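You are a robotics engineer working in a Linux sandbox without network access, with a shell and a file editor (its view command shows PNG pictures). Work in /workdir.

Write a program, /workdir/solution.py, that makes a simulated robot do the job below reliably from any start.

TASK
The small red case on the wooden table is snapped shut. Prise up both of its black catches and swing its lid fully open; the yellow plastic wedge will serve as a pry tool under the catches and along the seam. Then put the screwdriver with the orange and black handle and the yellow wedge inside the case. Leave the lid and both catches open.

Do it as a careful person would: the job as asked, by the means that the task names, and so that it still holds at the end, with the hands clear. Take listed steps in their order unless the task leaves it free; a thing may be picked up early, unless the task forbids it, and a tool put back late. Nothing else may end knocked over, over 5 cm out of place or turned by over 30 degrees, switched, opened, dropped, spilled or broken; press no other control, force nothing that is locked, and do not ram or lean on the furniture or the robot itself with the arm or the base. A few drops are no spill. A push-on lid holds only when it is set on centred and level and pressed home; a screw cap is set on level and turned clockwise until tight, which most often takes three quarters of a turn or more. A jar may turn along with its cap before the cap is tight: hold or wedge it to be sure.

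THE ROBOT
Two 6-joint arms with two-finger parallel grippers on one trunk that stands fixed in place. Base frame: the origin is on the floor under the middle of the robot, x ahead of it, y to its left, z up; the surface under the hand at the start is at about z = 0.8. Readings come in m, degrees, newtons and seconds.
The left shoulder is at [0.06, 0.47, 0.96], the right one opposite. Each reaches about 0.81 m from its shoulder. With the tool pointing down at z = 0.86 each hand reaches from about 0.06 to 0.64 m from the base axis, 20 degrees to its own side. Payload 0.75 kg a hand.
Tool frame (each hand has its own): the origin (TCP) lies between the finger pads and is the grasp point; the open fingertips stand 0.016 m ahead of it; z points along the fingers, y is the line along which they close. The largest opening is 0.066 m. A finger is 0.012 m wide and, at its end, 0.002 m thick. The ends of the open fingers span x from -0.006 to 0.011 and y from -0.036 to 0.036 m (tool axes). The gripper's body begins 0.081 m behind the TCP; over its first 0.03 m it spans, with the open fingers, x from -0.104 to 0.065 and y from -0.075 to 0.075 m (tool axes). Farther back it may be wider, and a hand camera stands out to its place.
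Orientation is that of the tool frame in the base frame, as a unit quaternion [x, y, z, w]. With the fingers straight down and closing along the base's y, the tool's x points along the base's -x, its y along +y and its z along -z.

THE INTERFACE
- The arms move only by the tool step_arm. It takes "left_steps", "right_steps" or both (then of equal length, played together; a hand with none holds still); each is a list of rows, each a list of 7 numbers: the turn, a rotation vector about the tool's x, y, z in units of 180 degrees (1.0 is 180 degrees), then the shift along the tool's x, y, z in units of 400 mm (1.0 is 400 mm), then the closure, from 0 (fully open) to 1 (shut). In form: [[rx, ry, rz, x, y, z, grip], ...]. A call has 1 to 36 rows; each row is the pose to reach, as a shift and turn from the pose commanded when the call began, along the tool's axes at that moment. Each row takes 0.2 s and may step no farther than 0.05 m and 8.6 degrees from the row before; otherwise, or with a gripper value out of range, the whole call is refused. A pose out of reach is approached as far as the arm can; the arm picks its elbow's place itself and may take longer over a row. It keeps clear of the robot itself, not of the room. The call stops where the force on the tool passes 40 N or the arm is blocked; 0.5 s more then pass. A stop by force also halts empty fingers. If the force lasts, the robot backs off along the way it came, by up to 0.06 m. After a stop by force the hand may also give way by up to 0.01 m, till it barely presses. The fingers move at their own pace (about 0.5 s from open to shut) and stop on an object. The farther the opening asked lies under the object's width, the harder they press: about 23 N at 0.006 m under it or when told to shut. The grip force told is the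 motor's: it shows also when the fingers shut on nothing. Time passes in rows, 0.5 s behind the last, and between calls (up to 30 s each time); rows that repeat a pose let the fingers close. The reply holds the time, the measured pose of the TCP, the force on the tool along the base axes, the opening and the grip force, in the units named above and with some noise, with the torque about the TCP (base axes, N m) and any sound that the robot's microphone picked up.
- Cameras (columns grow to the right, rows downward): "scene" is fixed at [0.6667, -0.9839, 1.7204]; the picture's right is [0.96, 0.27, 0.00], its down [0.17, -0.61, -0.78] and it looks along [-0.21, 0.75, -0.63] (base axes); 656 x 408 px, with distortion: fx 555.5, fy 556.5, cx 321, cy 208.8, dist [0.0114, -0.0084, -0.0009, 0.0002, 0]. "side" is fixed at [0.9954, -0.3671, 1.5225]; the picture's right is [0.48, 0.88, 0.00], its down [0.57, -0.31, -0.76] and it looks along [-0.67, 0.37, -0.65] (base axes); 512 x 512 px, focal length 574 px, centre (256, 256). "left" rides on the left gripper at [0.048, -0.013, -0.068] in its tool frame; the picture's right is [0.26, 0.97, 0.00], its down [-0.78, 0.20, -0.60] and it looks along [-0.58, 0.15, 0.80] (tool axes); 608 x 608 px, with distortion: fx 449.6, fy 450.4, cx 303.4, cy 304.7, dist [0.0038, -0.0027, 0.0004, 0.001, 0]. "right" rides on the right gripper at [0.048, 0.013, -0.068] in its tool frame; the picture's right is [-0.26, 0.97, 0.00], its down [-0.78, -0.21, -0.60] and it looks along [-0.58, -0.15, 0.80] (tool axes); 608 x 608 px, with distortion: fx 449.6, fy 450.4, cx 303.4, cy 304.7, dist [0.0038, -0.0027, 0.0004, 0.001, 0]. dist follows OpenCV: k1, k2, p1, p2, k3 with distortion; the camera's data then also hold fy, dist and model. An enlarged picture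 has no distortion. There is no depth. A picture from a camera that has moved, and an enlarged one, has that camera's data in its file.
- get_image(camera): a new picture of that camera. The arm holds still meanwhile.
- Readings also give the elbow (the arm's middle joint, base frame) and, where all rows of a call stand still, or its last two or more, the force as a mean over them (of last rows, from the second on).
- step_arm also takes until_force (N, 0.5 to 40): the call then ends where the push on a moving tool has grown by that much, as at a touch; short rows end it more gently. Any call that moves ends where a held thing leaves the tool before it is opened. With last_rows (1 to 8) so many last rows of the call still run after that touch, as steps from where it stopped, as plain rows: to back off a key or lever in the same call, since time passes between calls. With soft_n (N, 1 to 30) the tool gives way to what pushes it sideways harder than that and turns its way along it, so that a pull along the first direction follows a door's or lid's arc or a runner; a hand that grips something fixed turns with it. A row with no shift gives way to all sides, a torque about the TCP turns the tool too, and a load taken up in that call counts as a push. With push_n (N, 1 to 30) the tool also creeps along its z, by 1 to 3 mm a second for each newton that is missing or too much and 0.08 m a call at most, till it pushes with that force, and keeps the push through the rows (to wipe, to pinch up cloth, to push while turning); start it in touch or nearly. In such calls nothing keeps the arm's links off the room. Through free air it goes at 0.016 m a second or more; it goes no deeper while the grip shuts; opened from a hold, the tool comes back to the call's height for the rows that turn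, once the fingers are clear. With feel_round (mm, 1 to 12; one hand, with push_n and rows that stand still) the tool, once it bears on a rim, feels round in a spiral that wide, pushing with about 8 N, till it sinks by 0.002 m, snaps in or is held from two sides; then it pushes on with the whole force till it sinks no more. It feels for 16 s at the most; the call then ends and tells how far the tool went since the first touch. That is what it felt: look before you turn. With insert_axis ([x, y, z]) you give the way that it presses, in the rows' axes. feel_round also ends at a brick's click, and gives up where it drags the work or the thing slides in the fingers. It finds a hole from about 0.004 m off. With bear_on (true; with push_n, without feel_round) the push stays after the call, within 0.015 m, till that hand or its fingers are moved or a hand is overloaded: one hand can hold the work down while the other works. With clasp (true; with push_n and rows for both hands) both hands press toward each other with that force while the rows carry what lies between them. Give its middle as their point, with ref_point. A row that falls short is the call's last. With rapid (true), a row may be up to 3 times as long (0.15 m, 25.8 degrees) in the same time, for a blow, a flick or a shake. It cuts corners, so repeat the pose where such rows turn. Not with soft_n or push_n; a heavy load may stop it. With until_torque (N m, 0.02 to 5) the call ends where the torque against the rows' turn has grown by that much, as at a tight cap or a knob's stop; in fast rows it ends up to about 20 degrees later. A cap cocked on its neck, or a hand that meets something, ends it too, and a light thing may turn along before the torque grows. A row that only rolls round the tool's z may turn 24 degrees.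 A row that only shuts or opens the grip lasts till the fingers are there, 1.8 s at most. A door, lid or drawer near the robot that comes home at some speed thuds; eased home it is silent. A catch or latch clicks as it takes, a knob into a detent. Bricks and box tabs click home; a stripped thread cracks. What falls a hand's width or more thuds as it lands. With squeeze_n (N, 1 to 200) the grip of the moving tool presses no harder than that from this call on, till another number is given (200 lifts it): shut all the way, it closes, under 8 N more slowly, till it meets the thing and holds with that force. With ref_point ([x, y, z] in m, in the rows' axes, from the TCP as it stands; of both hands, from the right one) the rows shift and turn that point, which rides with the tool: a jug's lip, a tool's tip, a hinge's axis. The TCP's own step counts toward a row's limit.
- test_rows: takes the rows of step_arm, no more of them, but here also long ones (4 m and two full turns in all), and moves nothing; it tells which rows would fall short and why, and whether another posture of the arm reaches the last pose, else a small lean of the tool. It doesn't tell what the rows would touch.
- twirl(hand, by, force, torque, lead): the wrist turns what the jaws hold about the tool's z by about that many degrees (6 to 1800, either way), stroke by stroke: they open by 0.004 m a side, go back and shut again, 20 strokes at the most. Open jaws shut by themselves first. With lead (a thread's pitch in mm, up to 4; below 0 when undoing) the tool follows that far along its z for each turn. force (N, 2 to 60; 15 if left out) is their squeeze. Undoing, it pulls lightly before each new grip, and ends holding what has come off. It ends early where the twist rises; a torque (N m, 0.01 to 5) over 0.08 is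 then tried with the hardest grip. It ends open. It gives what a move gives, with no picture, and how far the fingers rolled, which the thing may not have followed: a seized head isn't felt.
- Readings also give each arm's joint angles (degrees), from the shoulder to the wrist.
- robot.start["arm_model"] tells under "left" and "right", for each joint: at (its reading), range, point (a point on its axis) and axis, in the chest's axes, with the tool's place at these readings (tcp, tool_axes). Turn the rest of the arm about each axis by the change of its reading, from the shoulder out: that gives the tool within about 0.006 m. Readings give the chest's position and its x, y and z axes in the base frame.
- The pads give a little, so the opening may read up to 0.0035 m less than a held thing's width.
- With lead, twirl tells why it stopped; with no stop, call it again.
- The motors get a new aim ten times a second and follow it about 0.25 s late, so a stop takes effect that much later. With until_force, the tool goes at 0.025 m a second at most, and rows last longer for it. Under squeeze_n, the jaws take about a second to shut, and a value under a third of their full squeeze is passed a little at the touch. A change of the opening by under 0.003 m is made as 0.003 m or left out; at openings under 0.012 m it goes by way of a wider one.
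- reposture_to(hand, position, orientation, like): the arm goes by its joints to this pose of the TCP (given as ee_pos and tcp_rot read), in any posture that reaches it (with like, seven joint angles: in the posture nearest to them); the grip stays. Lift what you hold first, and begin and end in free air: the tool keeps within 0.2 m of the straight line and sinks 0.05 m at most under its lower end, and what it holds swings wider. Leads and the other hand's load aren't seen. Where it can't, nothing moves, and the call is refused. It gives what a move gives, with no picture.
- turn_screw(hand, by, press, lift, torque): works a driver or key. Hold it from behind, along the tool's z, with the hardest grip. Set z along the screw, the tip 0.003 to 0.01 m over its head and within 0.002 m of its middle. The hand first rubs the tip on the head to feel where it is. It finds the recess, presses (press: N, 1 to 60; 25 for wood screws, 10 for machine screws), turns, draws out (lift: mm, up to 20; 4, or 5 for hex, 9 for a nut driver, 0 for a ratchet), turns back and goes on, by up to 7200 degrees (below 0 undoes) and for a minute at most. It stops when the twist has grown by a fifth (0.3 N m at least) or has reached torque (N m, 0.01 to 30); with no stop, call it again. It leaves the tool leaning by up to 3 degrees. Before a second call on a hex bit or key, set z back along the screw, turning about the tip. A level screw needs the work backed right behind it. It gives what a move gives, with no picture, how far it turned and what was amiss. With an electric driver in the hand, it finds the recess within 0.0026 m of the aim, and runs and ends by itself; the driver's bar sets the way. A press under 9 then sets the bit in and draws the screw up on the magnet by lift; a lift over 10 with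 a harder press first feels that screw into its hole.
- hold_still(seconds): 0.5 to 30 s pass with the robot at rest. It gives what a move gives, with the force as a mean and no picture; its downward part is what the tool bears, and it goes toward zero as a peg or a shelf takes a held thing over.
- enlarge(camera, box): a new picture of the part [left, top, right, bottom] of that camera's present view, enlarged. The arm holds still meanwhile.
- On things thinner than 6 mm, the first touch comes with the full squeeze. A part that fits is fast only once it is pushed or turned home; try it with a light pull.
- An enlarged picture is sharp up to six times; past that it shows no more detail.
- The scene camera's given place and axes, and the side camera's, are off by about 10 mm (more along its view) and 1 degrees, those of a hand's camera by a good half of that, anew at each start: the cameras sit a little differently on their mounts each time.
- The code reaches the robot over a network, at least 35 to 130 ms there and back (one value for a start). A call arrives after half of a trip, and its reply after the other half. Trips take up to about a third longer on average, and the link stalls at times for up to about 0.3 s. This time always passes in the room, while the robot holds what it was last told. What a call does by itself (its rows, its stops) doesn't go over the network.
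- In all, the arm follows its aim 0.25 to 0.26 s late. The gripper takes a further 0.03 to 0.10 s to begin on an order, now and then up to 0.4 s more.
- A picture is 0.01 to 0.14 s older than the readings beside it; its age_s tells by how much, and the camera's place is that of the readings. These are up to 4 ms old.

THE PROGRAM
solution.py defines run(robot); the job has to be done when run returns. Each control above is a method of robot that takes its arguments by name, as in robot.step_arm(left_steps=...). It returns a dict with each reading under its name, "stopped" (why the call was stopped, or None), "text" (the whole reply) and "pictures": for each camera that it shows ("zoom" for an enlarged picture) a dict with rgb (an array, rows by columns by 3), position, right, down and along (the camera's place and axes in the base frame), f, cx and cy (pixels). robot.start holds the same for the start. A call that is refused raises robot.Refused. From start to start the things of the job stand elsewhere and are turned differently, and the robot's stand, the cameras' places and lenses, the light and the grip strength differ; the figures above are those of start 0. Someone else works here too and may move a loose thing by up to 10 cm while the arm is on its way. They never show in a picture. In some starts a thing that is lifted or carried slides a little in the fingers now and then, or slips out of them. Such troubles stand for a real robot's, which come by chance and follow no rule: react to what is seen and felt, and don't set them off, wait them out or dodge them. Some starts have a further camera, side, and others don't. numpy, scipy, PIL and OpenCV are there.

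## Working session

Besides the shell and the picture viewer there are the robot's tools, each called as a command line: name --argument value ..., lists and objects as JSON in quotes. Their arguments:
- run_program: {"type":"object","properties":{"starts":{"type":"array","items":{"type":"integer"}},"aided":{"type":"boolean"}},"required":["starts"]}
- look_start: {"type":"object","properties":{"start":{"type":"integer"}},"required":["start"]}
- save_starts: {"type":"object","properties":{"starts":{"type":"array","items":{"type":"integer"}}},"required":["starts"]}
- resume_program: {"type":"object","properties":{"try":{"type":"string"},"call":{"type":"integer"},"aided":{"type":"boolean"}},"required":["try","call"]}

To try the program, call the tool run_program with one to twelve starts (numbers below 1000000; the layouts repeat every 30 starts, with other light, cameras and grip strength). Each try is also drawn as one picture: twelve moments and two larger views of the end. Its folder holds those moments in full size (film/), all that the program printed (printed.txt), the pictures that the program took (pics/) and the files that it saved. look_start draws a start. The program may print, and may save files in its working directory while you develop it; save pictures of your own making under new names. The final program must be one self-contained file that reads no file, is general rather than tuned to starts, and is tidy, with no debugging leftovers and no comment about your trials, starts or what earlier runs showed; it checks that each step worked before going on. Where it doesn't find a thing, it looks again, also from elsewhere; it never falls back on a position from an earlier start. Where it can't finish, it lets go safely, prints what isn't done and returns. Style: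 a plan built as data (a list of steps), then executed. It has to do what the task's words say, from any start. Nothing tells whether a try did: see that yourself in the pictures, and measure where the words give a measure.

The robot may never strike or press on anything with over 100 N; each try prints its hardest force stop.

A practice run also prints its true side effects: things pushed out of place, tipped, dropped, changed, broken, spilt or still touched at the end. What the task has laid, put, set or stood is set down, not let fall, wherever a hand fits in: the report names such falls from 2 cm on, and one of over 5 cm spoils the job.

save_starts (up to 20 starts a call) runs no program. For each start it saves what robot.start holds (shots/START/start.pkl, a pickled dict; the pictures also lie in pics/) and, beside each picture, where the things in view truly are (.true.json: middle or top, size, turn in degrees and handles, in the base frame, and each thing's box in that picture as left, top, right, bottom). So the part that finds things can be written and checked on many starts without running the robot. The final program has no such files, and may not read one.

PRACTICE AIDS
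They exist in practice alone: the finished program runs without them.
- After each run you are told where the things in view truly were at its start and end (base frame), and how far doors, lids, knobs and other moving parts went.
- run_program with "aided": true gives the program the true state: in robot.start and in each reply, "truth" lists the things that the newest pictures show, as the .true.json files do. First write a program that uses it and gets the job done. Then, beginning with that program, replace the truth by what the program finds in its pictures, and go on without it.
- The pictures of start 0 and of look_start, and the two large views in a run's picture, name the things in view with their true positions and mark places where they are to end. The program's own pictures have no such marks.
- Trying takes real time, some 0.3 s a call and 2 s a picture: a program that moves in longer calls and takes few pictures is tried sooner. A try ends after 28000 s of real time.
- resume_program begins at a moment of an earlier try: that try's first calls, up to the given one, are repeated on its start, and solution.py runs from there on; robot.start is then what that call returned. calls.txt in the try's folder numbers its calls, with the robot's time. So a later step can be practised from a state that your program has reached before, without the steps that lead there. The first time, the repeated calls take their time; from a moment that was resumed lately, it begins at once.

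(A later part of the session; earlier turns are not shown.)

```bash
cd /workdir && wc -l src/p*.py && cat src/p1_geom.py src/p2_arm.py
```

```text
  111 src/p1_geom.py
  216 src/p2_arm.py
  147 src/p3_shapes.py
  211 src/p4_vision.py
  160 src/p5_world.py
  315 src/p6_hands.py
  326 src/p7_job.py
 1486 total
"""Prises the red case open with the wedge and lays the screwdriver and the wedge inside.

Lengths are in metres and angles in degrees. Poses are 4x4 matrices. Both arms are first
calibrated on the case with their own cameras, so that "world" poses are true ones and not
what the motors read.
"""
from collections import namedtuple
from contextlib import suppress
from copy import copy
from itertools import product

import cv2
import numpy as np
from numpy.linalg import inv, norm
from scipy.spatial import ConvexHull
from scipy.spatial.transform import Rotation

X, Y, Z = np.eye(3)
TABLE = 0.8


class Trouble(Exception):
    """A step did not work."""


# ---------------------------------------------------------------- geometry

def sin(degrees):
    return np.sin(np.radians(degrees))


def cos(degrees):
    return np.cos(np.radians(degrees))


def wrap(degrees):
    return (degrees + 180) % 360 - 180


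def unit(v):
    return v / (norm(v, axis=-1, keepdims=True) + 1e-12)


def shift(x=0.0, y=0.0, z=0.0):
    pose = np.eye(4)
    pose[:3, 3] = x, y, z
    return pose


def frame(rotation, position=(0, 0, 0)):
    pose = shift(*position)
    pose[:3, :3] = rotation
    return pose


def turn(axis, degrees, about=np.zeros(3)):
    """The motion that turns about an axis through a point."""
    rotation = cv2.Rodrigues(np.asarray(axis, float) * np.radians(degrees))[0]
    return frame(rotation, about - rotation @ about)


def from_vector(v):
    """A pose from a rotation vector (radians) and a shift."""
    return frame(cv2.Rodrigues(np.asarray(v[:3], float))[0], v[3:])


def to_vector(pose):
    return np.r_[Rotation.from_matrix(pose[:3, :3]).as_rotvec(), pose[:3, 3]]


def apply(pose, points):
    return np.asarray(points, float) @ pose[:3, :3].T + pose[:3, 3]


def gap(a, b):
    """Distance and angle between two poses."""
    v = to_vector(inv(a) @ b)
    return norm(v[3:]), np.degrees(norm(v[:3]))


def between(a, b, step):
    """Poses on the straight way from a to b, without a."""
    distance, angle = gap(a, b)
    count = int(max(distance / step, angle / min(7.5, 400 * step))) + 1
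    v = to_vector(inv(a) @ b)
    return [a @ from_vector(v * (i + 1) / count) for i in range(count)]


def angle_about(axis, a, b):
    """The turn about the axis that takes direction a to direction b."""
    return np.degrees(np.arctan2(axis @ np.cross(a, b), a @ b - (a @ axis) * (b @ axis)))


def heading(v):
    return np.degrees(np.arctan2(v[1], v[0]))


def on_table(x, y, yaw):
    return shift(x, y, TABLE) @ turn(Z, yaw)


def place_of(pose):
    return np.r_[pose[:2, 3], heading(pose[:3, 0])]


def leaning(position, yaw=0.0, lean=0.0, towards=0.0):
    """A tool pose with fingers down and its -x along yaw, then tipped to point towards a heading."""
    down = turn(Z, yaw) @ turn(Y, 180)
    return shift(*position) @ turn([sin(towards), -cos(towards), 0], lean) @ down


# ---------------------------------------------------------------- arms

class Chain:
    """Forward and inverse kinematics of one arm, whose last three axes meet in the wrist."""

    def __init__(self, start, side):
        model = start["arm_model"][side]
        chest = frame(np.transpose(start["chest axes"]), start["chest position"])
        used = [i for i, (low, high) in enumerate(model["range"]) if high > low]
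        self.limits = np.array(model["range"])[used]
        self.axes = unit(np.array(model["axis"])[used] @ chest[:3, :3].T)
        self.points = apply(chest, np.array(model["point"])[used])
        axes = Rotation.from_matrix(np.transpose(model["tool_axes"])).as_matrix()
        self.tool = chest @ frame(axes, model["tcp"])
        self.tool, self.axes, self.points = self.place(-np.array(model["at"])[used])
        self.shoulder, self.elbow, self.wrist = self.points[[1, 2, 4]]
        self.wrist_in_tool = apply(inv(self.tool), self.wrist)

    def place(self, q):
        """The tool's pose, and the joints' axes and places, at these joint angles."""
        motion, axes, points = np.eye(4), [], []
        for axis, point, angle in zip(self.axes, self.points, q):
            axes.append(motion[:3, :3] @ axis)
            points.append(apply(motion, point))
            motion = motion @ turn(axis, angle, point)
        return motion @ self.tool, np.array(axes), np.array(points)

    def pose(self, q):
        return self.place(q)[0]

    def torques(self, q, force, point):
        _, axes, points = self.place(q)
        return np.cross(axes, point - points) @ force

    def joints(self, pose):
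        """The joint angles for a pose, elbow up; the arm is stretched where it is too far."""
        a = self.axes
        upper, fore = self.elbow - self.shoulder, self.wrist - self.elbow
        reach = apply(pose, self.wrist_in_tool) - self.shoulder
        q0 = angle_about(a[0], np.cross(a[1], Z), reach)
        bend = (reach @ reach - upper @ upper - fore @ fore) / (2 * norm(upper) * norm(fore))
        q2 = np.degrees(np.arccos(np.clip(bend, -1, 1))) - angle_about(a[2], upper, fore)
        q1 = angle_about(a[1], upper + apply(turn(a[2], q2), fore), apply(turn(a[0], -q0), reach))
        rest = inv(turn(a[0], q0) @ turn(a[1], q1) @ turn(a[2], q2))[:3, :3]
        rest = rest @ pose[:3, :3] @ self.tool[:3, :3].T
        last = rest @ a[5]
        q4 = np.degrees(np.arccos(np.clip(last @ a[3], -1, 1)))
        q3 = angle_about(a[3], apply(turn(a[4], q4), a[5]), last)
        q5 = angle_about(a[5], a[4], (turn(a[3], q3) @ turn(a[4], q4))[:3, :3].T @ rest @ a[4])
        return np.array([q0, q1, q2, q3, q4, q5])

    def margin(self, q):
        """How many degrees these joint angles keep from limits and singular postures."""
        low = np.maximum(self.limits[:, 0] + 2, [-180, -180, 24, -180, 10, -180])
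        return min((q - low).min(), (self.limits[:, 1] - 2 - q).min())


class Arm:
    """Moves one hand to true poses, making up for the offsets, give and friction of its joints."""

    STIFFNESS = np.array([2.8, 2.5, 4.5, 1.0, 1.7, 0.4])    # N m of friction per degree of lag
    FIRMER = np.array([1.0, 1.55, 1.55, 1.2, 1.2, 1.0])     # how much stiffer against a load

    def __init__(self, robot, side, both):
        self.robot, self.side, self.both = robot, side, both
        self.chain = Chain(robot.start, side)
        self.offsets = np.zeros(6)                          # true less read joint angles
        self.friction = np.array([[0.3, 2.0, 1.5, 0.12, 0.4, 0.07],         # while a joint rises
                                  [-0.3, -3.2, -2.0, -0.12, -0.4, -0.07]])  # and while it falls
        self.closure = 0.0
        self.read(robot.start)
        self.start_over()

    def read(self, reply):
        def reading(name):
            return reply.get(f"{self.side}_{name}")

        pose = frame(Rotation.from_quat(reading("tcp_rot")).as_matrix(), reading("ee_pos"))
        self.q = self.chain.joints(pose)
        steady = None if reply.get("stopped") else reading("mean force")
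        self.force = np.array(steady or reading("wrist_force"))
        self.opening = reading("opening")
        _, axes, points = self.chain.place(self.q)
        self.effort = -np.cross(axes, points[4] - points) @ self.force - axes @ reading("moment")

    def start_over(self):
        self.aim = self.chain.pose(self.likely_aim())

    def sag(self, q):
        """How far the joints give under the part of the arm's weight that is not made up for."""
        pose, axes, points = self.chain.place(q)
        torques = np.cross(axes, apply(pose, -0.1 * Z) - points) @ (-3.5 * Z)
        torques[1] += np.cross(axes[1], points[2] - points[1]) @ (-4.0 * Z)
        return torques / self.STIFFNESS

    def aim_for(self, q, drag, push=None):
        """What to command so as to be at q, against friction and with a force at a point of the tool."""
        if push is not None:
            drag = drag + self.chain.torques(q, push[0], apply(self.chain.pose(q), push[1])) / self.FIRMER
        return q - self.sag(q) + drag / self.STIFFNESS

    def likely_aim(self):
        return self.aim_for(self.q, self.effort)

    @property
    def pose(self):
        return self.chain.pose(self.q + self.offsets)

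    def joints(self, pose):
        return self.chain.joints(pose) - self.offsets

    def margin(self, *poses):
        return min(self.chain.margin(self.joints(pose)) for pose in poses)

    def bearing(self, point):
        return heading(point - self.chain.shoulder)

    def balls(self, pose, opening):
        """Balls (x, y, z, radius) that hold the hand and the arm; the fingers come first."""
        fingers = [(x, side * (opening / 2 + y), z, radius)
                   for x, y, z, radius in FINGER_BALLS for side in (1, -1)]
        _, _, points = self.chain.place(self.chain.joints(pose))
        links = np.r_[np.linspace(points[4], points[2], 7)[1:], np.linspace(points[2], points[1], 6)[1:]]
        return np.r_[moved(np.array(fingers + HAND_BALLS), pose), np.c_[links, np.full(len(links), 0.04)]]

    def command(self, aims, rest=2):
        """Plays commanded joint angles as rows. A stop resets the commanded poses of both arms."""
        poses = []
        for q in aims:
            last, pose = poses[-1] if poses else self.aim, self.chain.pose(q)
            distance, angle = gap(last, pose)
            poses += [pose] if distance < 0.049 and angle < 8.4 else between(last, pose, 0.045)
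        poses += [poses[-1] if poses else self.aim] * rest
        for first in range(0, len(poses), 36):
            part = poses[first:first + 36]
            rows = [to_vector(inv(self.aim) @ pose) / np.repeat([np.pi, 0.4], 3) for pose in part]
            rows = [row.tolist() + [float(self.closure)] for row in rows]
            try:
                reply = self.robot.step_arm(**{f"{self.side}_steps": rows})
            except self.robot.Refused as refusal:
                raise Trouble(refusal) from refusal
            self.aim = part[-1]
            for arm in self.both.values():
                arm.read(reply)
                if reply["stopped"]:
                    arm.start_over()
            if reply["stopped"]:
                raise Trouble(reply["stopped"])
            if any("out of reach" in key for key in reply):
                self.start_over()
                raise Trouble(f"the {self.side} hand fell short")

    def follow(self, path, push=None, rest=2, free=False):
        """Goes through joint angles, each commanded ahead by the friction of its direction.

        A move that ends in free air also teaches the friction and where the command really lies.
        """
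        last = ([self.q] + path)[-2]
        if np.abs(path[-1] - last).max() > 1.5:
            path = path[:-1] + [last + part * (path[-1] - last) for part in (0.6, 0.9, 1)]
        rising, falling = self.friction
        drag = (self.chain.joints(self.aim) - self.q + self.sag(self.q)) * self.STIFFNESS
        drag, aims, origin = np.clip(drag, falling, rising), [], self.q
        for last, q in zip([origin] + path, path):
            drag += (np.where(q > last, rising, falling) - drag) * np.minimum(1, np.abs(q - last) / 0.15)
            aims.append(self.aim_for(q, drag, push))
        self.command(aims, rest)
        if free and gap(self.pose, self.chain.pose(q + self.offsets))[0] > 0.012:
            self.start_over()
        elif free and self.q[2] > 50:
            self.aim = self.chain.pose((aims[-1] + self.likely_aim()) / 2)
            taught = np.isclose(drag, self.friction, rtol=0.02) & (np.abs(self.q - origin) > 1)
            self.friction += 0.3 * taught * np.clip(self.effort - self.friction, 0.4 * falling, 0.4 * rising)

    def line(self, *poses, step=0.02, **options):
        """Goes straight from pose to pose."""
        way = [self.pose]
        for pose in poses:
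            way += between(way[-1], pose, step)
        path = [self.joints(pose) for pose in way[1:]]
        if min(self.chain.margin(q) for q in path) < min(-6, self.chain.margin(self.q) - 1):
            raise Trouble(f"the {self.side} hand cannot reach that far")
        self.follow(path, **options)

    def joint_path(self, poses):
        """A way through poses by the joints, which takes the wrist the right way round."""
        path = [self.q]
        for goal in map(self.joints, poses):
            count = int(max(np.abs(goal - path[-1]) / [4, 4, 6, 7, 7, 7])) + 1
            path += list(np.linspace(path[-1], goal, count + 1)[1:])
        return path[1:]

    def press(self, pose, force, point, sliding=False):
        """Presses at a pose with a force that acts at a point of the tool.

        Where the hand is to slide on with the force, part of the joints' friction is added.
        """
        q, ahead = self.joints(pose), self.joints(shift(*0.001 * unit(force)) @ pose)
        drag = sliding * np.where(ahead > q, *self.friction) * np.clip((34 - norm(force)) / 27, 0, 1)
        aim = self.aim_for(q, drag, (force, point))
        self.command(np.linspace(self.chain.joints(self.aim), aim, 4)[1:])

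    def settle(self, pose):
        """Goes straight to a pose in free air, and once more if it ends up off."""
        self.line(pose, step=0.012, free=True)
        if gap(self.pose, pose)[0] > 0.003:
            self.line(pose, free=True)

    def grips(self, thing):
        return 0.6 * thing.width < self.opening < thing.width + 0.005

    def open_to(self, width):
        self.closure = float(np.clip(1 - width / WIDEST, 0, 1))
        self.command([], rest=2)
```

```bash
cd /workdir && cat src/p3_shapes.py src/p4_vision.py
```

```text
# ---------------------------------------------------------------- shapes

# Colours as red less green and green less blue, both over brightness, and as darkness.
WOOD, RED, ORANGE = (0.07, 0.08, 0.03), (0.22, 0.02, 0.03), (0.21, 0.11, 0.03)
YELLOW, GREY, BLACK = (0.02, 0.16, 0.03), (0.0, 0.0, 0.03), (0.0, 0.0, 0.16)


class Solid:
    """A convex part of one colour, with sample points along its edges. Given in millimetres."""

    def __init__(self, corners, colour, spacing=4):
        hull = ConvexHull(np.array(corners, float) / 1000)
        self.corners, self.colour = hull.points[hull.vertices], colour
        self.planes = np.unique(hull.equations.round(7), axis=0)
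        samples = []
        for face, others in enumerate(hull.neighbors):
            for k, other in enumerate(others):
                a, b = hull.points[np.delete(hull.simplices[face], k)]
                normals = hull.equations[[face, other], :3]
                if face < other and normals[0] @ normals[1] < 0.9999:
                    count = round(1000 * norm(b - a) / spacing)
                    samples += [(a + (b - a) * (i + 0.5) / count, unit(b - a), *normals)
                                for i in range(count)]
        self.points, self.along, self.one_face, self.other_face = np.swapaxes(samples, 0, 1)

    def hit(self, origin, rays):
        """How far each ray goes until it meets the solid."""
        closing = rays @ self.planes[:, :3].T
        reach = -(self.planes[:, :3] @ origin + self.planes[:, 3]) / (closing + 1e-12)
        enter = np.where(closing < 0, reach, 0).max(axis=1)
        leave = np.where(closing >= 0, reach, np.inf).min(axis=1)
        return np.where(enter < leave, enter, np.inf)


def block(xs, ys, zs, colour, radius=0.0, spacing=4):
    """A box with rounded edges."""
    steps = 3 if radius > 3 else 1
    ball = unit(np.array([v for v in product(range(steps + 1), repeat=3) if sum(v) == steps]))
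    low, high = np.sort([xs, ys, zs], axis=1).T
    corners = [np.where(np.array(signs) > 0, high, low) + radius * (v - 1) * signs
               for signs in product((-1, 1), repeat=3) for v in ball]
    return Solid(corners, colour, spacing)


def lathe(profile, colour):
    """A round part of the lying screwdriver, from pairs of place and radius."""
    corners = [(x, r * cos(a), 15.3 - x * sin(2.5) + r * sin(a)) for x, r in profile for a in range(0, 360, 20)]
    return Solid(corners, colour)


def placed(solids, pose):
    return [(solid, pose) for solid in solids]


# The case's frame lies on the table under its middle, with x from the catches to the hinge.
HINGE = np.array([0.0997, 0.0, 0.043])
CATCH_PIVOT = np.array([-0.0993, 0.0, 0.022])
CATCH_Y = {"left": 0.0775, "right": -0.0775}
WIDE_OPEN = {"left": 80, "right": 80, "lid": 105}
BASE = [block((-93.6, 93.6), (-124.8, 124.8), (0, 42), RED, 1.5, 8),
        block((-94.0, -93.6), (-52.8, 52.8), (9.5, 31.6), GREY),
        block((-49.4, 49.4), (124.8, 138.4), (20.4, 32.9), GREY, 1.5),
        block((-49.4, 49.4), (-124.8, -138.4), (20.4, 32.9), GREY, 1.5)]
TRAY = [block((-93.6, 93.6), (-124.8, 124.8), (0, 5), RED), *BASE[2:],
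        *(block((89 * way, 94 * way), (-124.8, 124.8), (0, 42), RED) for way in (1, -1)),
        *(block((-93.6, 93.6), (120 * way, 125 * way), (0, 42), RED) for way in (1, -1))]
FLOOR, LID_TOP = 0.005, 0.069
LID = [block((-93.9, 93.9), (-125.1, 125.1), (43, 67.7), RED, 8.4, 8),
       block((-10.3, 13.3), (-42.1, 42.1), (67.7, 69.1), GREY),
       block((-105.6, -92), (-39.7, 39.7), (53.8, 60.4), RED, 1.5)]
CATCH = [block((-101.5, -96.6), (-17.9, 17.9), (19.5, 74.8), GREY, 0.8),
         block((-101.5, -84.4), (-17.9, 17.9), (71.8, 74.8), GREY, 0.8)]

# A thing's frame lies on the ground under it, with x towards its tip. `body` is what shows from
# afar. It is taken at `grip`, which the fingertips pass by `depth`, and is `width` wide there.
# `balls` (x, y, z, radius) hold it. The hand may lean about its length by up to `roll`. From close
# by, a share `plain` of its outline shows at the least.
Thing = namedtuple("Thing", "name side solids body grip depth width balls roll plain")
TAPER = np.array([(x, y, z) for x, top in ((0, 2.4), (-80, 14)) for y in (-11, 11) for z in (0, top)])
FLAT = [Solid(TAPER, YELLOW, 2)]
EDGEWISE = [Solid(apply(shift(0, 1.2, 11) @ turn(X, 90) @ turn(Y, -4.1), TAPER), YELLOW, 2)]
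WEDGE = Thing("wedge", "right", FLAT, FLAT, np.array([-0.048, 0, 0.0045]), 0.004, 0.022,
              np.array([(x, 0, 0.011, 0.012) for x in np.linspace(-0.072, -0.008, 6)]), 8, 0.45)
WEDGE_ON_EDGE = WEDGE._replace(solids=EDGEWISE, body=EDGEWISE, grip=np.array([-0.048, 0, 0.012]), width=0.01)
HANDLE = [lathe([(-47.5, 6), (-46, 11), (-43, 15.2), (-29.5, 16.3)], ORANGE),
          lathe([(-29.5, 16.3), (0, 16.3), (14, 15.6), (30.5, 12.3)], BLACK),
          lathe([(30.5, 12.3), (49, 13.8), (53, 11)], ORANGE)]
SCREWDRIVER = Thing("screwdriver", "left", HANDLE + [lathe([(53, 2.8), (155, 2.8)], GREY)], HANDLE,
                    np.array([0.0, 0, 0.0153]), 0.011, 0.032,
                    np.array([(x, 0, 0.0153, 0.0165 if x < 0.02 else 0.0135 if x < 0.05 else 0.003)
                              for x in np.linspace(-0.033, 0.152, 15)]), 20, 0.28)
POSTURES = {"wedge": (WEDGE, WEDGE_ON_EDGE), "screwdriver": (SCREWDRIVER,)}

WIDEST, FINGERTIP = 0.066, 0.016
FINGER = [(x, y, z) for z, xs, ys in ((0.017, (-0.005, 0.007), (0, 0.003)),
                                      (-0.04, (-0.018, 0.026), (0.003, 0.034)))
          for x in xs for y in ys]
FINGER_BALLS = [(0, 0.003, 0.009, 0.007), (-0.005, 0.008, -0.014, 0.015), (-0.01, 0.013, -0.048, 0.025)]
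HAND_BALLS = [(-0.009, y, -0.088, 0.034) for y in (-0.052, -0.018, 0.018, 0.052)] + [
    (0.053, 0, -0.078, 0.022), (-0.08, 0, -0.117, 0.036), (-0.04, 0, -0.125, 0.025),
    (0, 0, -0.14, 0.038), (0, 0, -0.195, 0.042)]


def middle_of(thing):
    corners = np.vstack([solid.corners for solid in thing.body])
    return (corners.min(axis=0) + corners.max(axis=0)) / 2


def moved(balls, pose):
    return np.c_[apply(pose, balls[:, :3]), balls[:, 3]]


def fingertips(pose, opening):
    """The corners of the fingers' ends."""
    return apply(pose, list(product((-0.005, 0.007), (-opening / 2, opening / 2), [FINGERTIP])))


def room_between(balls, others):
    distances = norm(balls[:, None, :3] - others[None, :, :3], axis=2)
    return (distances - balls[:, 3:] - others[:, 3]).min()


def room_from(balls, parts):
    """About how far the balls keep from the table and the placed solids."""
    room = balls[:, 2] - TABLE
    for solid, pose in parts:
        local = apply(inv(pose), balls[:, :3])
        nearest = np.clip(local, solid.corners.min(axis=0), solid.corners.max(axis=0))
        room = np.minimum(room, norm(local - nearest, axis=1))
    return (room - balls[:, 3]).min()


def opened(part, angle):
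    """The pose in the case of the lid, or of the left or right catch."""
    if part == "lid":
        return turn(Y, angle, HINGE)
    return shift(0, CATCH_Y[part]) @ turn(-Y, angle, CATCH_PIVOT)


def case_parts(pose, angles, base=BASE):
    """The base and those moving parts that have an angle."""
    parts = placed(base, pose)
    for part, angle in angles.items():
        parts += placed(LID if part == "lid" else CATCH, pose @ opened(part, angle))
    return parts


# ---------------------------------------------------------------- pictures

Fit = namedtuple("Fit", "x information found share")


class View:
    """A picture as colour measures, with the camera's pose and the pixels that are hidden."""

    def __init__(self, picture, camera=None):
        self.camera = camera
        self.lens = np.array([[picture["f"], 0, picture["cx"]],
                              [0, picture.get("fy", picture["f"]), picture["cy"]], [0, 0, 1]])
        axes = np.transpose([picture["right"], picture["down"], picture["along"]])
        self.given = self.pose = frame(Rotation.from_matrix(axes).as_matrix(), picture["position"])
        self.rgb = cv2.undistort(picture["rgb"], self.lens, np.array(picture.get("dist", [0.0] * 5)))
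        soft = cv2.GaussianBlur(self.rgb.astype(np.float32), (0, 0), 0.8)
        self.light = soft.max(axis=2) / 255
        self.colour = np.dstack([-np.diff(soft, axis=2) / (soft.sum(axis=2, keepdims=True) + 30),
                                 0.2 * (1 - self.light)])
        self.clear = np.ones(self.light.shape, np.float32)

    def pixels(self, points):
        seen = apply(inv(self.pose), points) @ self.lens.T
        return seen[..., :2] / np.maximum(seen[..., 2:], 1e-3)

    def rays(self, pixels):
        return np.c_[pixels, np.ones(len(pixels))] @ inv(self.lens).T @ self.pose[:3, :3].T

    @staticmethod
    def sample(image, pixels):
        return cv2.remap(image, pixels.astype(np.float32), None, cv2.INTER_LINEAR)

    def cover(self, shapes, spare):
        """The pixels of convex shapes, each given by its corners, and those near them."""
        mask = np.zeros(self.clear.shape, np.uint8)
        for corners in shapes:
            outline = cv2.convexHull(np.clip(self.pixels(corners), -9000, 9000).astype(np.int32))
            cv2.fillConvexPoly(mask, outline, 1)
            cv2.polylines(mask, [outline], True, 1, 2 * spare)
        return mask > 0

    def without(self, parts, spare=2):
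        """The same view with placed solids hidden."""
        view = copy(self)
        view.clear = self.clear * ~self.cover([apply(pose, solid.corners) for solid, pose in parts], spare)
        return view

    def hide_balls(self, balls):
        depths = apply(inv(self.pose), balls[:, :3])[:, 2]
        for centre, radius, depth in zip(self.pixels(balls[:, :3]), balls[:, 3], depths):
            if depth > radius:
                cv2.circle(self.clear, centre.astype(int).tolist(), int(self.lens[0, 0] * radius / depth) + 4, 0, -1)

    def hide_fingers(self, tool, opening, spare):
        fingers = [apply(tool, (np.array(FINGER) + opening / 2 * Y) * [1, side, 1]) for side in (1, -1)]
        dull = (self.light < 0.3) | (self.colour[..., :2].sum(axis=2) < 0.09)
        hidden = (self.cover(fingers, spare) & dull).astype(np.uint8)
        hidden = cv2.morphologyEx(hidden, cv2.MORPH_OPEN, np.ones((5, 5)))
        self.clear[cv2.dilate(hidden, np.ones((9, 9))) > 0] = 0

    def glare(self):
        return (self.rgb.min(axis=2) > 170) & (self.clear > 0)

    def likeness(self, colour):
        """From 1 where the picture has this colour to -1 where it has not."""
        a, b = self.colour[..., 0], self.colour[..., 1]
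        measure = {RED: a - b - 0.06, ORANGE: np.minimum(a - 0.135, 2 * b - 0.65 * a),
                   YELLOW: b - 0.3 * a - 0.135, BLACK: np.minimum(0.11 - a - b, 0.4 * (0.5 - self.light))}[colour]
        return np.clip(measure / 0.04, -1, 1) * self.clear


class Outline:
    """Where a view should show the edges of placed solids among others, and between which colours."""

    def __init__(self, view, parts, among=()):
        self.view, eye, rows = view, view.pose[:3, 3], []
        for index, (solid, pose) in enumerate(parts):
            sight = solid.points - apply(inv(pose), eye)
            rim = (sight * solid.one_face).sum(1) * (sight * solid.other_face).sum(1) < 0
            out = np.cross(sight, solid.along)
            out *= np.sign((out * (solid.one_face + solid.other_face)).sum(1))[:, None]
            out = unit((out @ pose[:3, :3].T @ view.pose[:3, :3])[:, :2])
            rows.append(np.c_[np.full(len(out), index), solid.points, out, norm(sight, axis=1)][rim])
        rows = np.vstack(rows)
        self.owner, self.local, self.out = rows[:, 0].astype(int), rows[:, 1:4], rows[:, 4:6]
        self.slack = np.maximum(2, 0.0014 * view.lens[0, 0] / rows[:, 6])
        self.at = self.project(parts)
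        self.keep(np.abs(self.at - view.lens[:2, 2]).max(axis=1) < 450)
        parts = parts + list(among)
        inner, outer, beyond = (self.first_met(parts, self.at + d * self.out) for d in (-1.5, 2, 4))
        colours = np.array([solid.colour for solid, _ in parts] + [WOOD])
        outer[(colours[inner] == YELLOW).all(axis=1) & (outer != inner)] = -1
        beyond[outer == -1] = -1
        self.change = unit(colours[inner] - colours[outer])
        self.lowest = (colours[outer] * self.change).sum(axis=1, keepdims=True) - 0.02
        self.highest = (colours[inner] * self.change).sum(axis=1, keepdims=True) + 0.02
        same_beyond = (colours[outer] == colours[beyond]).all(axis=1)
        self.keep((inner == self.owner) & self.change.any(axis=1) & same_beyond)

    def keep(self, chosen):
        for name, values in vars(self).items():
            if isinstance(values, np.ndarray):
                setattr(self, name, values[chosen])

    def project(self, parts):
        poses = np.array([pose for _, pose in parts])[self.owner]
        return self.view.pixels(np.einsum("nij,nj->ni", poses[:, :3, :3], self.local) + poses[:, :3, 3])

    def first_met(self, parts, pixels):
        eye, rays = self.view.pose[:3, 3], self.view.rays(pixels)
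        depths = [solid.hit(apply(inv(pose), eye), rays @ pose[:3, :3]) for solid, pose in parts]
        return np.argmin(depths + [np.full(len(rays), 1e3)], axis=0)

    def contrast(self, pixels, width):
        """How much the colour changes in the expected way across the edges, were they there."""
        colour = cv2.GaussianBlur(self.view.colour, (0, 0), 0.6 * width)
        sides = [pixels + way * width * self.out[:, None] for way in (-1, 1)]
        inner, outer = (np.clip((View.sample(colour, side) * self.change[:, None]).sum(axis=2),
                                self.lowest, self.highest) for side in sides)
        seen = np.minimum(*(View.sample(self.view.clear, side) for side in sides)) > 0.99
        return (inner - outer) * seen, seen

    def snap(self, reach):
        """Finds each edge within so many pixels: where it is, how surely, and whether in sight."""
        steps, width = np.arange(-reach, reach + 1.0), 1 + reach / 6
        contrast, seen = self.contrast(self.at[:, None] + steps[:, None] * self.out[:, None], width)
        best = (contrast * (1 - 0.4 * (steps / reach) ** 2)).argmax(axis=1)
        peak = contrast[np.arange(len(best)), best]
        mass = np.maximum(contrast - 0.6 * peak[:, None], 0)
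        mass *= np.abs(steps - steps[best][:, None]) <= 2 * width
        offset = (mass * steps).sum(axis=1) / (mass.sum(axis=1) + 1e-9)
        seen = seen[:, reach - 2:reach + 3].all(axis=1)
        sure = np.clip((peak - 0.015) / 0.05, 0, 1) * seen * (np.abs(steps[best]) < reach)
        return self.at + offset[:, None] * self.out, sure, seen


def align(views, build, guess, spread, among=(), reaches=(18, 14, 9, 6, 4, 4), first=None):
    """Fits the values x for which the parts build(x) lie on the edges that the views show."""
    guess, spread = np.array(guess, float), np.array(spread, float)
    x = guess if first is None else first
    for reach in reaches:
        outlines = [Outline(view, build(x), among) for view in views]
        outlines = [outline for outline in outlines if len(outline.at)]
        if not outlines:
            return Fit(x, np.zeros((len(x), len(x))), 0, 0.0)
        found, sure, seen = (np.concatenate(v) for v in zip(*(o.snap(reach) for o in outlines)))
        out = np.concatenate([outline.out for outline in outlines])

        def misses(values):
            parts = build(values)
            return ((found - np.concatenate([o.project(parts) for o in outlines])) * out).sum(axis=1)

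        miss = left = misses(x)
        slope = np.transpose([(miss - misses(x + d)) / d.sum() for d in np.diag(spread / 100)])
        for _ in range(4):
            weighted = slope.T * sure / (1 + (4 * left / reach) ** 2) / 8
            step = np.linalg.solve(weighted @ slope + np.diag(spread ** -2),
                                   weighted @ miss + (guess - x) / spread ** 2)
            left = miss - slope @ step
        x = x + step
    slack = np.concatenate([outline.slack for outline in outlines])
    good = int(((sure > 0.3) & (np.abs(left) < slack)).sum())
    return Fit(x, weighted @ slope, good, good / max(seen.sum(), 1))


def rough_shift(view, parts, reach=90):
    """The turn of the camera, as a rotation vector, that lays the parts best onto the picture."""
    outline, centre = Outline(view, parts), view.lens[:2, 2]
    if not len(outline.at):
        return np.zeros(3)
    outline.keep(slice(None, None, len(outline.at) // 200 + 1))
    turns = np.radians(np.linspace(-1, 1, 45) * np.degrees(reach / view.lens[0, 0]))
    turns = np.array(list(product(turns, turns, np.radians([-4, 0, 4]))))
    rays = np.c_[outline.at, np.ones(len(outline.at))] @ inv(view.lens).T
    moved = np.einsum("kij,nj->nki", Rotation.from_rotvec(turns).as_matrix(), rays)
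    contrast, _ = outline.contrast(moved[..., :2] / moved[..., 2:] * np.diag(view.lens)[:2] + centre, 6)
    return turns[np.clip(contrast, -0.03, 0.08).sum(axis=0).argmax()]


def search(views, solids, height, yaws, cell=0.003, rim=0.012):
    """Matches a thing's top view against the views: the best score and its x, y and yaw.

    `height` gives the thing's height over the table at any place.
    """
    xs, ys = np.arange(0.12, 0.8, cell), np.arange(-0.62, 0.5, cell)
    ground = np.stack(np.meshgrid(xs, ys, [TABLE]), axis=-1)[:, :, 0]
    ground[..., 2] += height(ground)
    pixels = [view.pixels(ground) for view in views]
    seen = np.maximum(sum(View.sample(v.clear, p) for v, p in zip(views, pixels)), 1)
    maps = {colour: sum(View.sample(v.likeness(colour), p) for v, p in zip(views, pixels)) / seen
            for colour in {solid.colour for solid in solids}}
    half = int((max(norm(solid.corners[:, :2], axis=1).max() for solid in solids) + rim) / cell) + 2
    around = cv2.getStructuringElement(cv2.MORPH_ELLIPSE, (2 * int(rim / cell) + 1,) * 2)
    best = (-np.inf, None)
    for yaw in yaws:
        score = 0
        for colour, likeness in maps.items():
            inside = np.zeros((2 * half + 1,) * 2, np.float32)
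            for solid in solids:
                if solid.colour == colour:
                    corners = apply(turn(Z, yaw), solid.corners)[:, :2] / cell + half
                    cv2.fillConvexPoly(inside, cv2.convexHull(np.rint(corners).astype(np.int32)), 1)
            outside = cv2.dilate(inside, around) - inside
            pattern = inside / inside.sum() - outside / outside.sum()
            score = score + cv2.filter2D(likeness, -1, pattern, borderType=cv2.BORDER_CONSTANT)
        row, column = np.unravel_index(score.argmax(), score.shape)
        if score.max() / (2 * len(maps)) > best[0]:
            best = (score.max() / (2 * len(maps)), np.array([xs[column], ys[row], yaw]))
    return best
```

```bash
cd /workdir && cat src/p5_world.py
```

```text
# ---------------------------------------------------------------- what is known of the scene

class World:
    """Keeps the cameras' and arms' errors and the case's place in one Kalman filter."""

    JOINT_ERRORS = [1.0, 1.0, 1.0, 2.5, 2.5, 2.5]
    HAND_MOUNT_ERRORS = [0.009, 0.009, 0.009, 0.004, 0.004, 0.009]
    FIXED_MOUNT_ERRORS = [0.017, 0.017, 0.017, 0.01, 0.01, 0.025]
    SIGHTING_ERRORS = np.array([0.002, 0.002, 0.002, 0.0005, 0.0005, 0.0007])

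    def __init__(self, robot):
        self.robot = robot
        self.arms = {}
        self.arms.update({side: Arm(robot, side, self.arms) for side in ("left", "right")})
        self.fixed = [name for name in robot.start["pictures"] if name not in self.arms]
        self.mounts = {side: inv(arm.pose) @ View(robot.start["pictures"][side]).pose
                       for side, arm in self.arms.items()}
        self.slots, errors = {}, [0.0] * 3
        for name in robot.start["pictures"]:
            self.slots[name] = np.arange(12) + len(errors)
            errors += (self.JOINT_ERRORS + self.HAND_MOUNT_ERRORS if name in self.arms
                       else [0.0] * 6 + self.FIXED_MOUNT_ERRORS)
        self.state, self.doubt = np.zeros(len(errors)), np.diag(errors) ** 2
        self.angles = {"lid": 0.0, "left": 0.0, "right": 0.0}
        self.held = {}                                      # hand: a thing and its pose in the tool
        self.lying = {}                                     # name: a thing and its pose

    @property
    def case(self):
        return on_table(*self.state[:3])

    def scenery(self, but=None):
        """The case and the things that are known to lie about."""
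        angles = {part: angle for part, angle in self.angles.items() if part != but}
        parts = case_parts(self.case, angles, TRAY)
        for name, (thing, pose) in self.lying.items():
            parts += placed(thing.solids, pose) if name != but else []
        return parts

    def ground(self, points):
        """How high over the table a thing would lie at these places."""
        over_case = (np.abs(apply(inv(self.case), points)[..., :2]) < [0.094, 0.125]).all(axis=-1)
        return over_case * (FLOOR if self.angles["lid"] > 45 else LID_TOP)

    def doubt_case(self, distance, angle):
        self.doubt[:3, :3] += np.diag([distance, distance, angle]) ** 2

    def mount(self, side):
        return self.mounts[side] @ from_vector(self.state[self.slots[side][6:]])

    def camera_pose(self, view, state):
        errors, pose = state[self.slots[view.camera]], view.given
        if view.camera in self.arms:
            chain, mount = self.arms[view.camera].chain, self.mounts[view.camera]
            pose = chain.pose(chain.joints(pose @ inv(mount)) + errors[:6]) @ mount
        return pose @ from_vector(errors[6:])

    def look(self, camera, hide_held=True):
        view = View(self.robot.get_image(camera=camera)["pictures"][camera], camera)
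        view.pose = self.camera_pose(view, self.state)
        for side, arm in self.arms.items():
            if side == camera:
                unsure = np.sqrt(np.diag(self.doubt)[self.slots[camera][9:]].mean())
                tool = view.pose @ inv(self.mount(camera))
                view.hide_fingers(tool, arm.opening, int(12 + 6000 * unsure))
                if side in self.held and hide_held:
                    view = view.without(placed(self.held[side][0].solids, tool @ self.held[side][1]), 14)
            else:
                view.hide_balls(arm.balls(arm.pose, arm.opening))
        return view

    def predict(self, view, state):
        """The case as the camera should see it, and how that changes with the state."""
        def seen(values):
            return inv(self.camera_pose(view, values)) @ on_table(*values[:3])

        here, slope = seen(state), np.zeros((6, len(state)))
        for i in np.r_[:3, self.slots[view.camera]]:
            slope[:, i] = to_vector(seen(state + 1e-4 * np.eye(len(state))[i]) @ inv(here)) / 1e-4
        return here, slope

    def sight_case(self, view, but=None):
        """Fits the case, but for one moving part, to a view and learns from it; returns whether found."""
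        angles = {part: angle for part, angle in self.angles.items() if part != but}
        view.pose = self.camera_pose(view, self.state)
        expected, slope = self.predict(view, self.state)
        spread = 2 * np.sqrt(np.diag(slope @ self.doubt @ slope.T)) + 4 * self.SIGHTING_ERRORS

        def build(x):
            return case_parts(view.pose @ from_vector(x) @ expected, angles)

        fit = align([view], build, np.zeros(6), spread)
        if fit.share < 0.75:
            first = np.r_[rough_shift(view, build(np.zeros(6))), 0, 0, 0]
            wide = align([view], build, first, np.maximum(spread, [0.08] * 3 + [0.02] * 3), first=first)
            fit = wide if wide.share > fit.share + 0.1 and wide.found > fit.found else fit
        if fit.share > 0.5 and fit.found > 40:
            self.learn(view, from_vector(fit.x) @ expected, fit.information)
            view.pose = self.camera_pose(view, self.state)
        return fit.share > 0.5

    def find_case(self, cameras):
        """Searches the cameras' pictures for the case, wherever it may stand."""
        views = [self.look(camera) for camera in cameras]
        score, place = search(views, BASE[:1], lambda _: 0.055, range(-40, 41, 10), cell=0.005, rim=0.03)
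        if score > 0.3:
            self.doubt[:3], self.doubt[:, :3] = 0, 0
            self.doubt_case(0.03, 8)
            self.believe(np.r_[place, self.state[3:]], self.doubt)
        if score <= 0.3 or not any([self.sight_case(view) for view in views]):
            raise Trouble("the case is not in sight")

    def check_case(self, *views, but=None):
        """Makes sure that the case is still where it was: in these views, or else the fixed cameras'."""
        before = self.case
        if not any([self.sight_case(view, but) for view in views or map(self.look, self.fixed) if view]):
            if not (views and any([self.sight_case(self.look(camera), but) for camera in self.fixed])):
                self.find_case(self.fixed)
            raise Trouble("the case was not seen where it had been")
        if gap(before, self.case)[0] > 0.012 or gap(before, self.case)[1] > 4:
            raise Trouble("the case has moved")

    def read_angle(self, views, part):
        """Finds how far the lid or a catch stands open."""
        scores = {}
        for angle in np.linspace(0, WIDE_OPEN[part], 33):
            found, seen = 0, 0
            for view in views:
                outline = Outline(view, case_parts(self.case, {part: angle}, []), self.scenery(part))
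                if len(outline.at):
                    _, sure, visible = outline.snap(4)
                    found, seen = found + sure.sum(), seen + visible.sum()
            scores[angle] = found / (seen + 8)
        self.scores = scores
        if max(scores.values()) < 0.35:
            raise Trouble("the case's lid or catch is not to be seen")
        self.angles[part] = max(scores, key=scores.get)

    def learn(self, view, seen, information):
        noise = inv(information + np.eye(6)) + np.diag(self.SIGHTING_ERRORS ** 2)
        if view.camera in self.arms:
            joints = self.slots[view.camera][:6]
            self.doubt[joints, joints] += 0.03 ** 2
        expected, slope = self.predict(view, self.state)
        surprise = to_vector(seen @ inv(expected))
        if surprise @ np.linalg.solve(slope @ self.doubt @ slope.T + noise, surprise) > 40:
            self.doubt_case(0.03, 10)
        state = self.state
        for _ in range(3):
            expected, slope = self.predict(view, state)
            gain = self.doubt @ slope.T @ inv(slope @ self.doubt @ slope.T + noise)
            state = self.state + gain @ (to_vector(seen @ inv(expected)) + slope @ (state - self.state))
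        self.believe(state, self.doubt - gain @ slope @ self.doubt)

    def believe(self, state, doubt):
        self.state, self.doubt = state, doubt.copy()
        for side, arm in self.arms.items():
            arm.offsets = state[self.slots[side][:6]]
```

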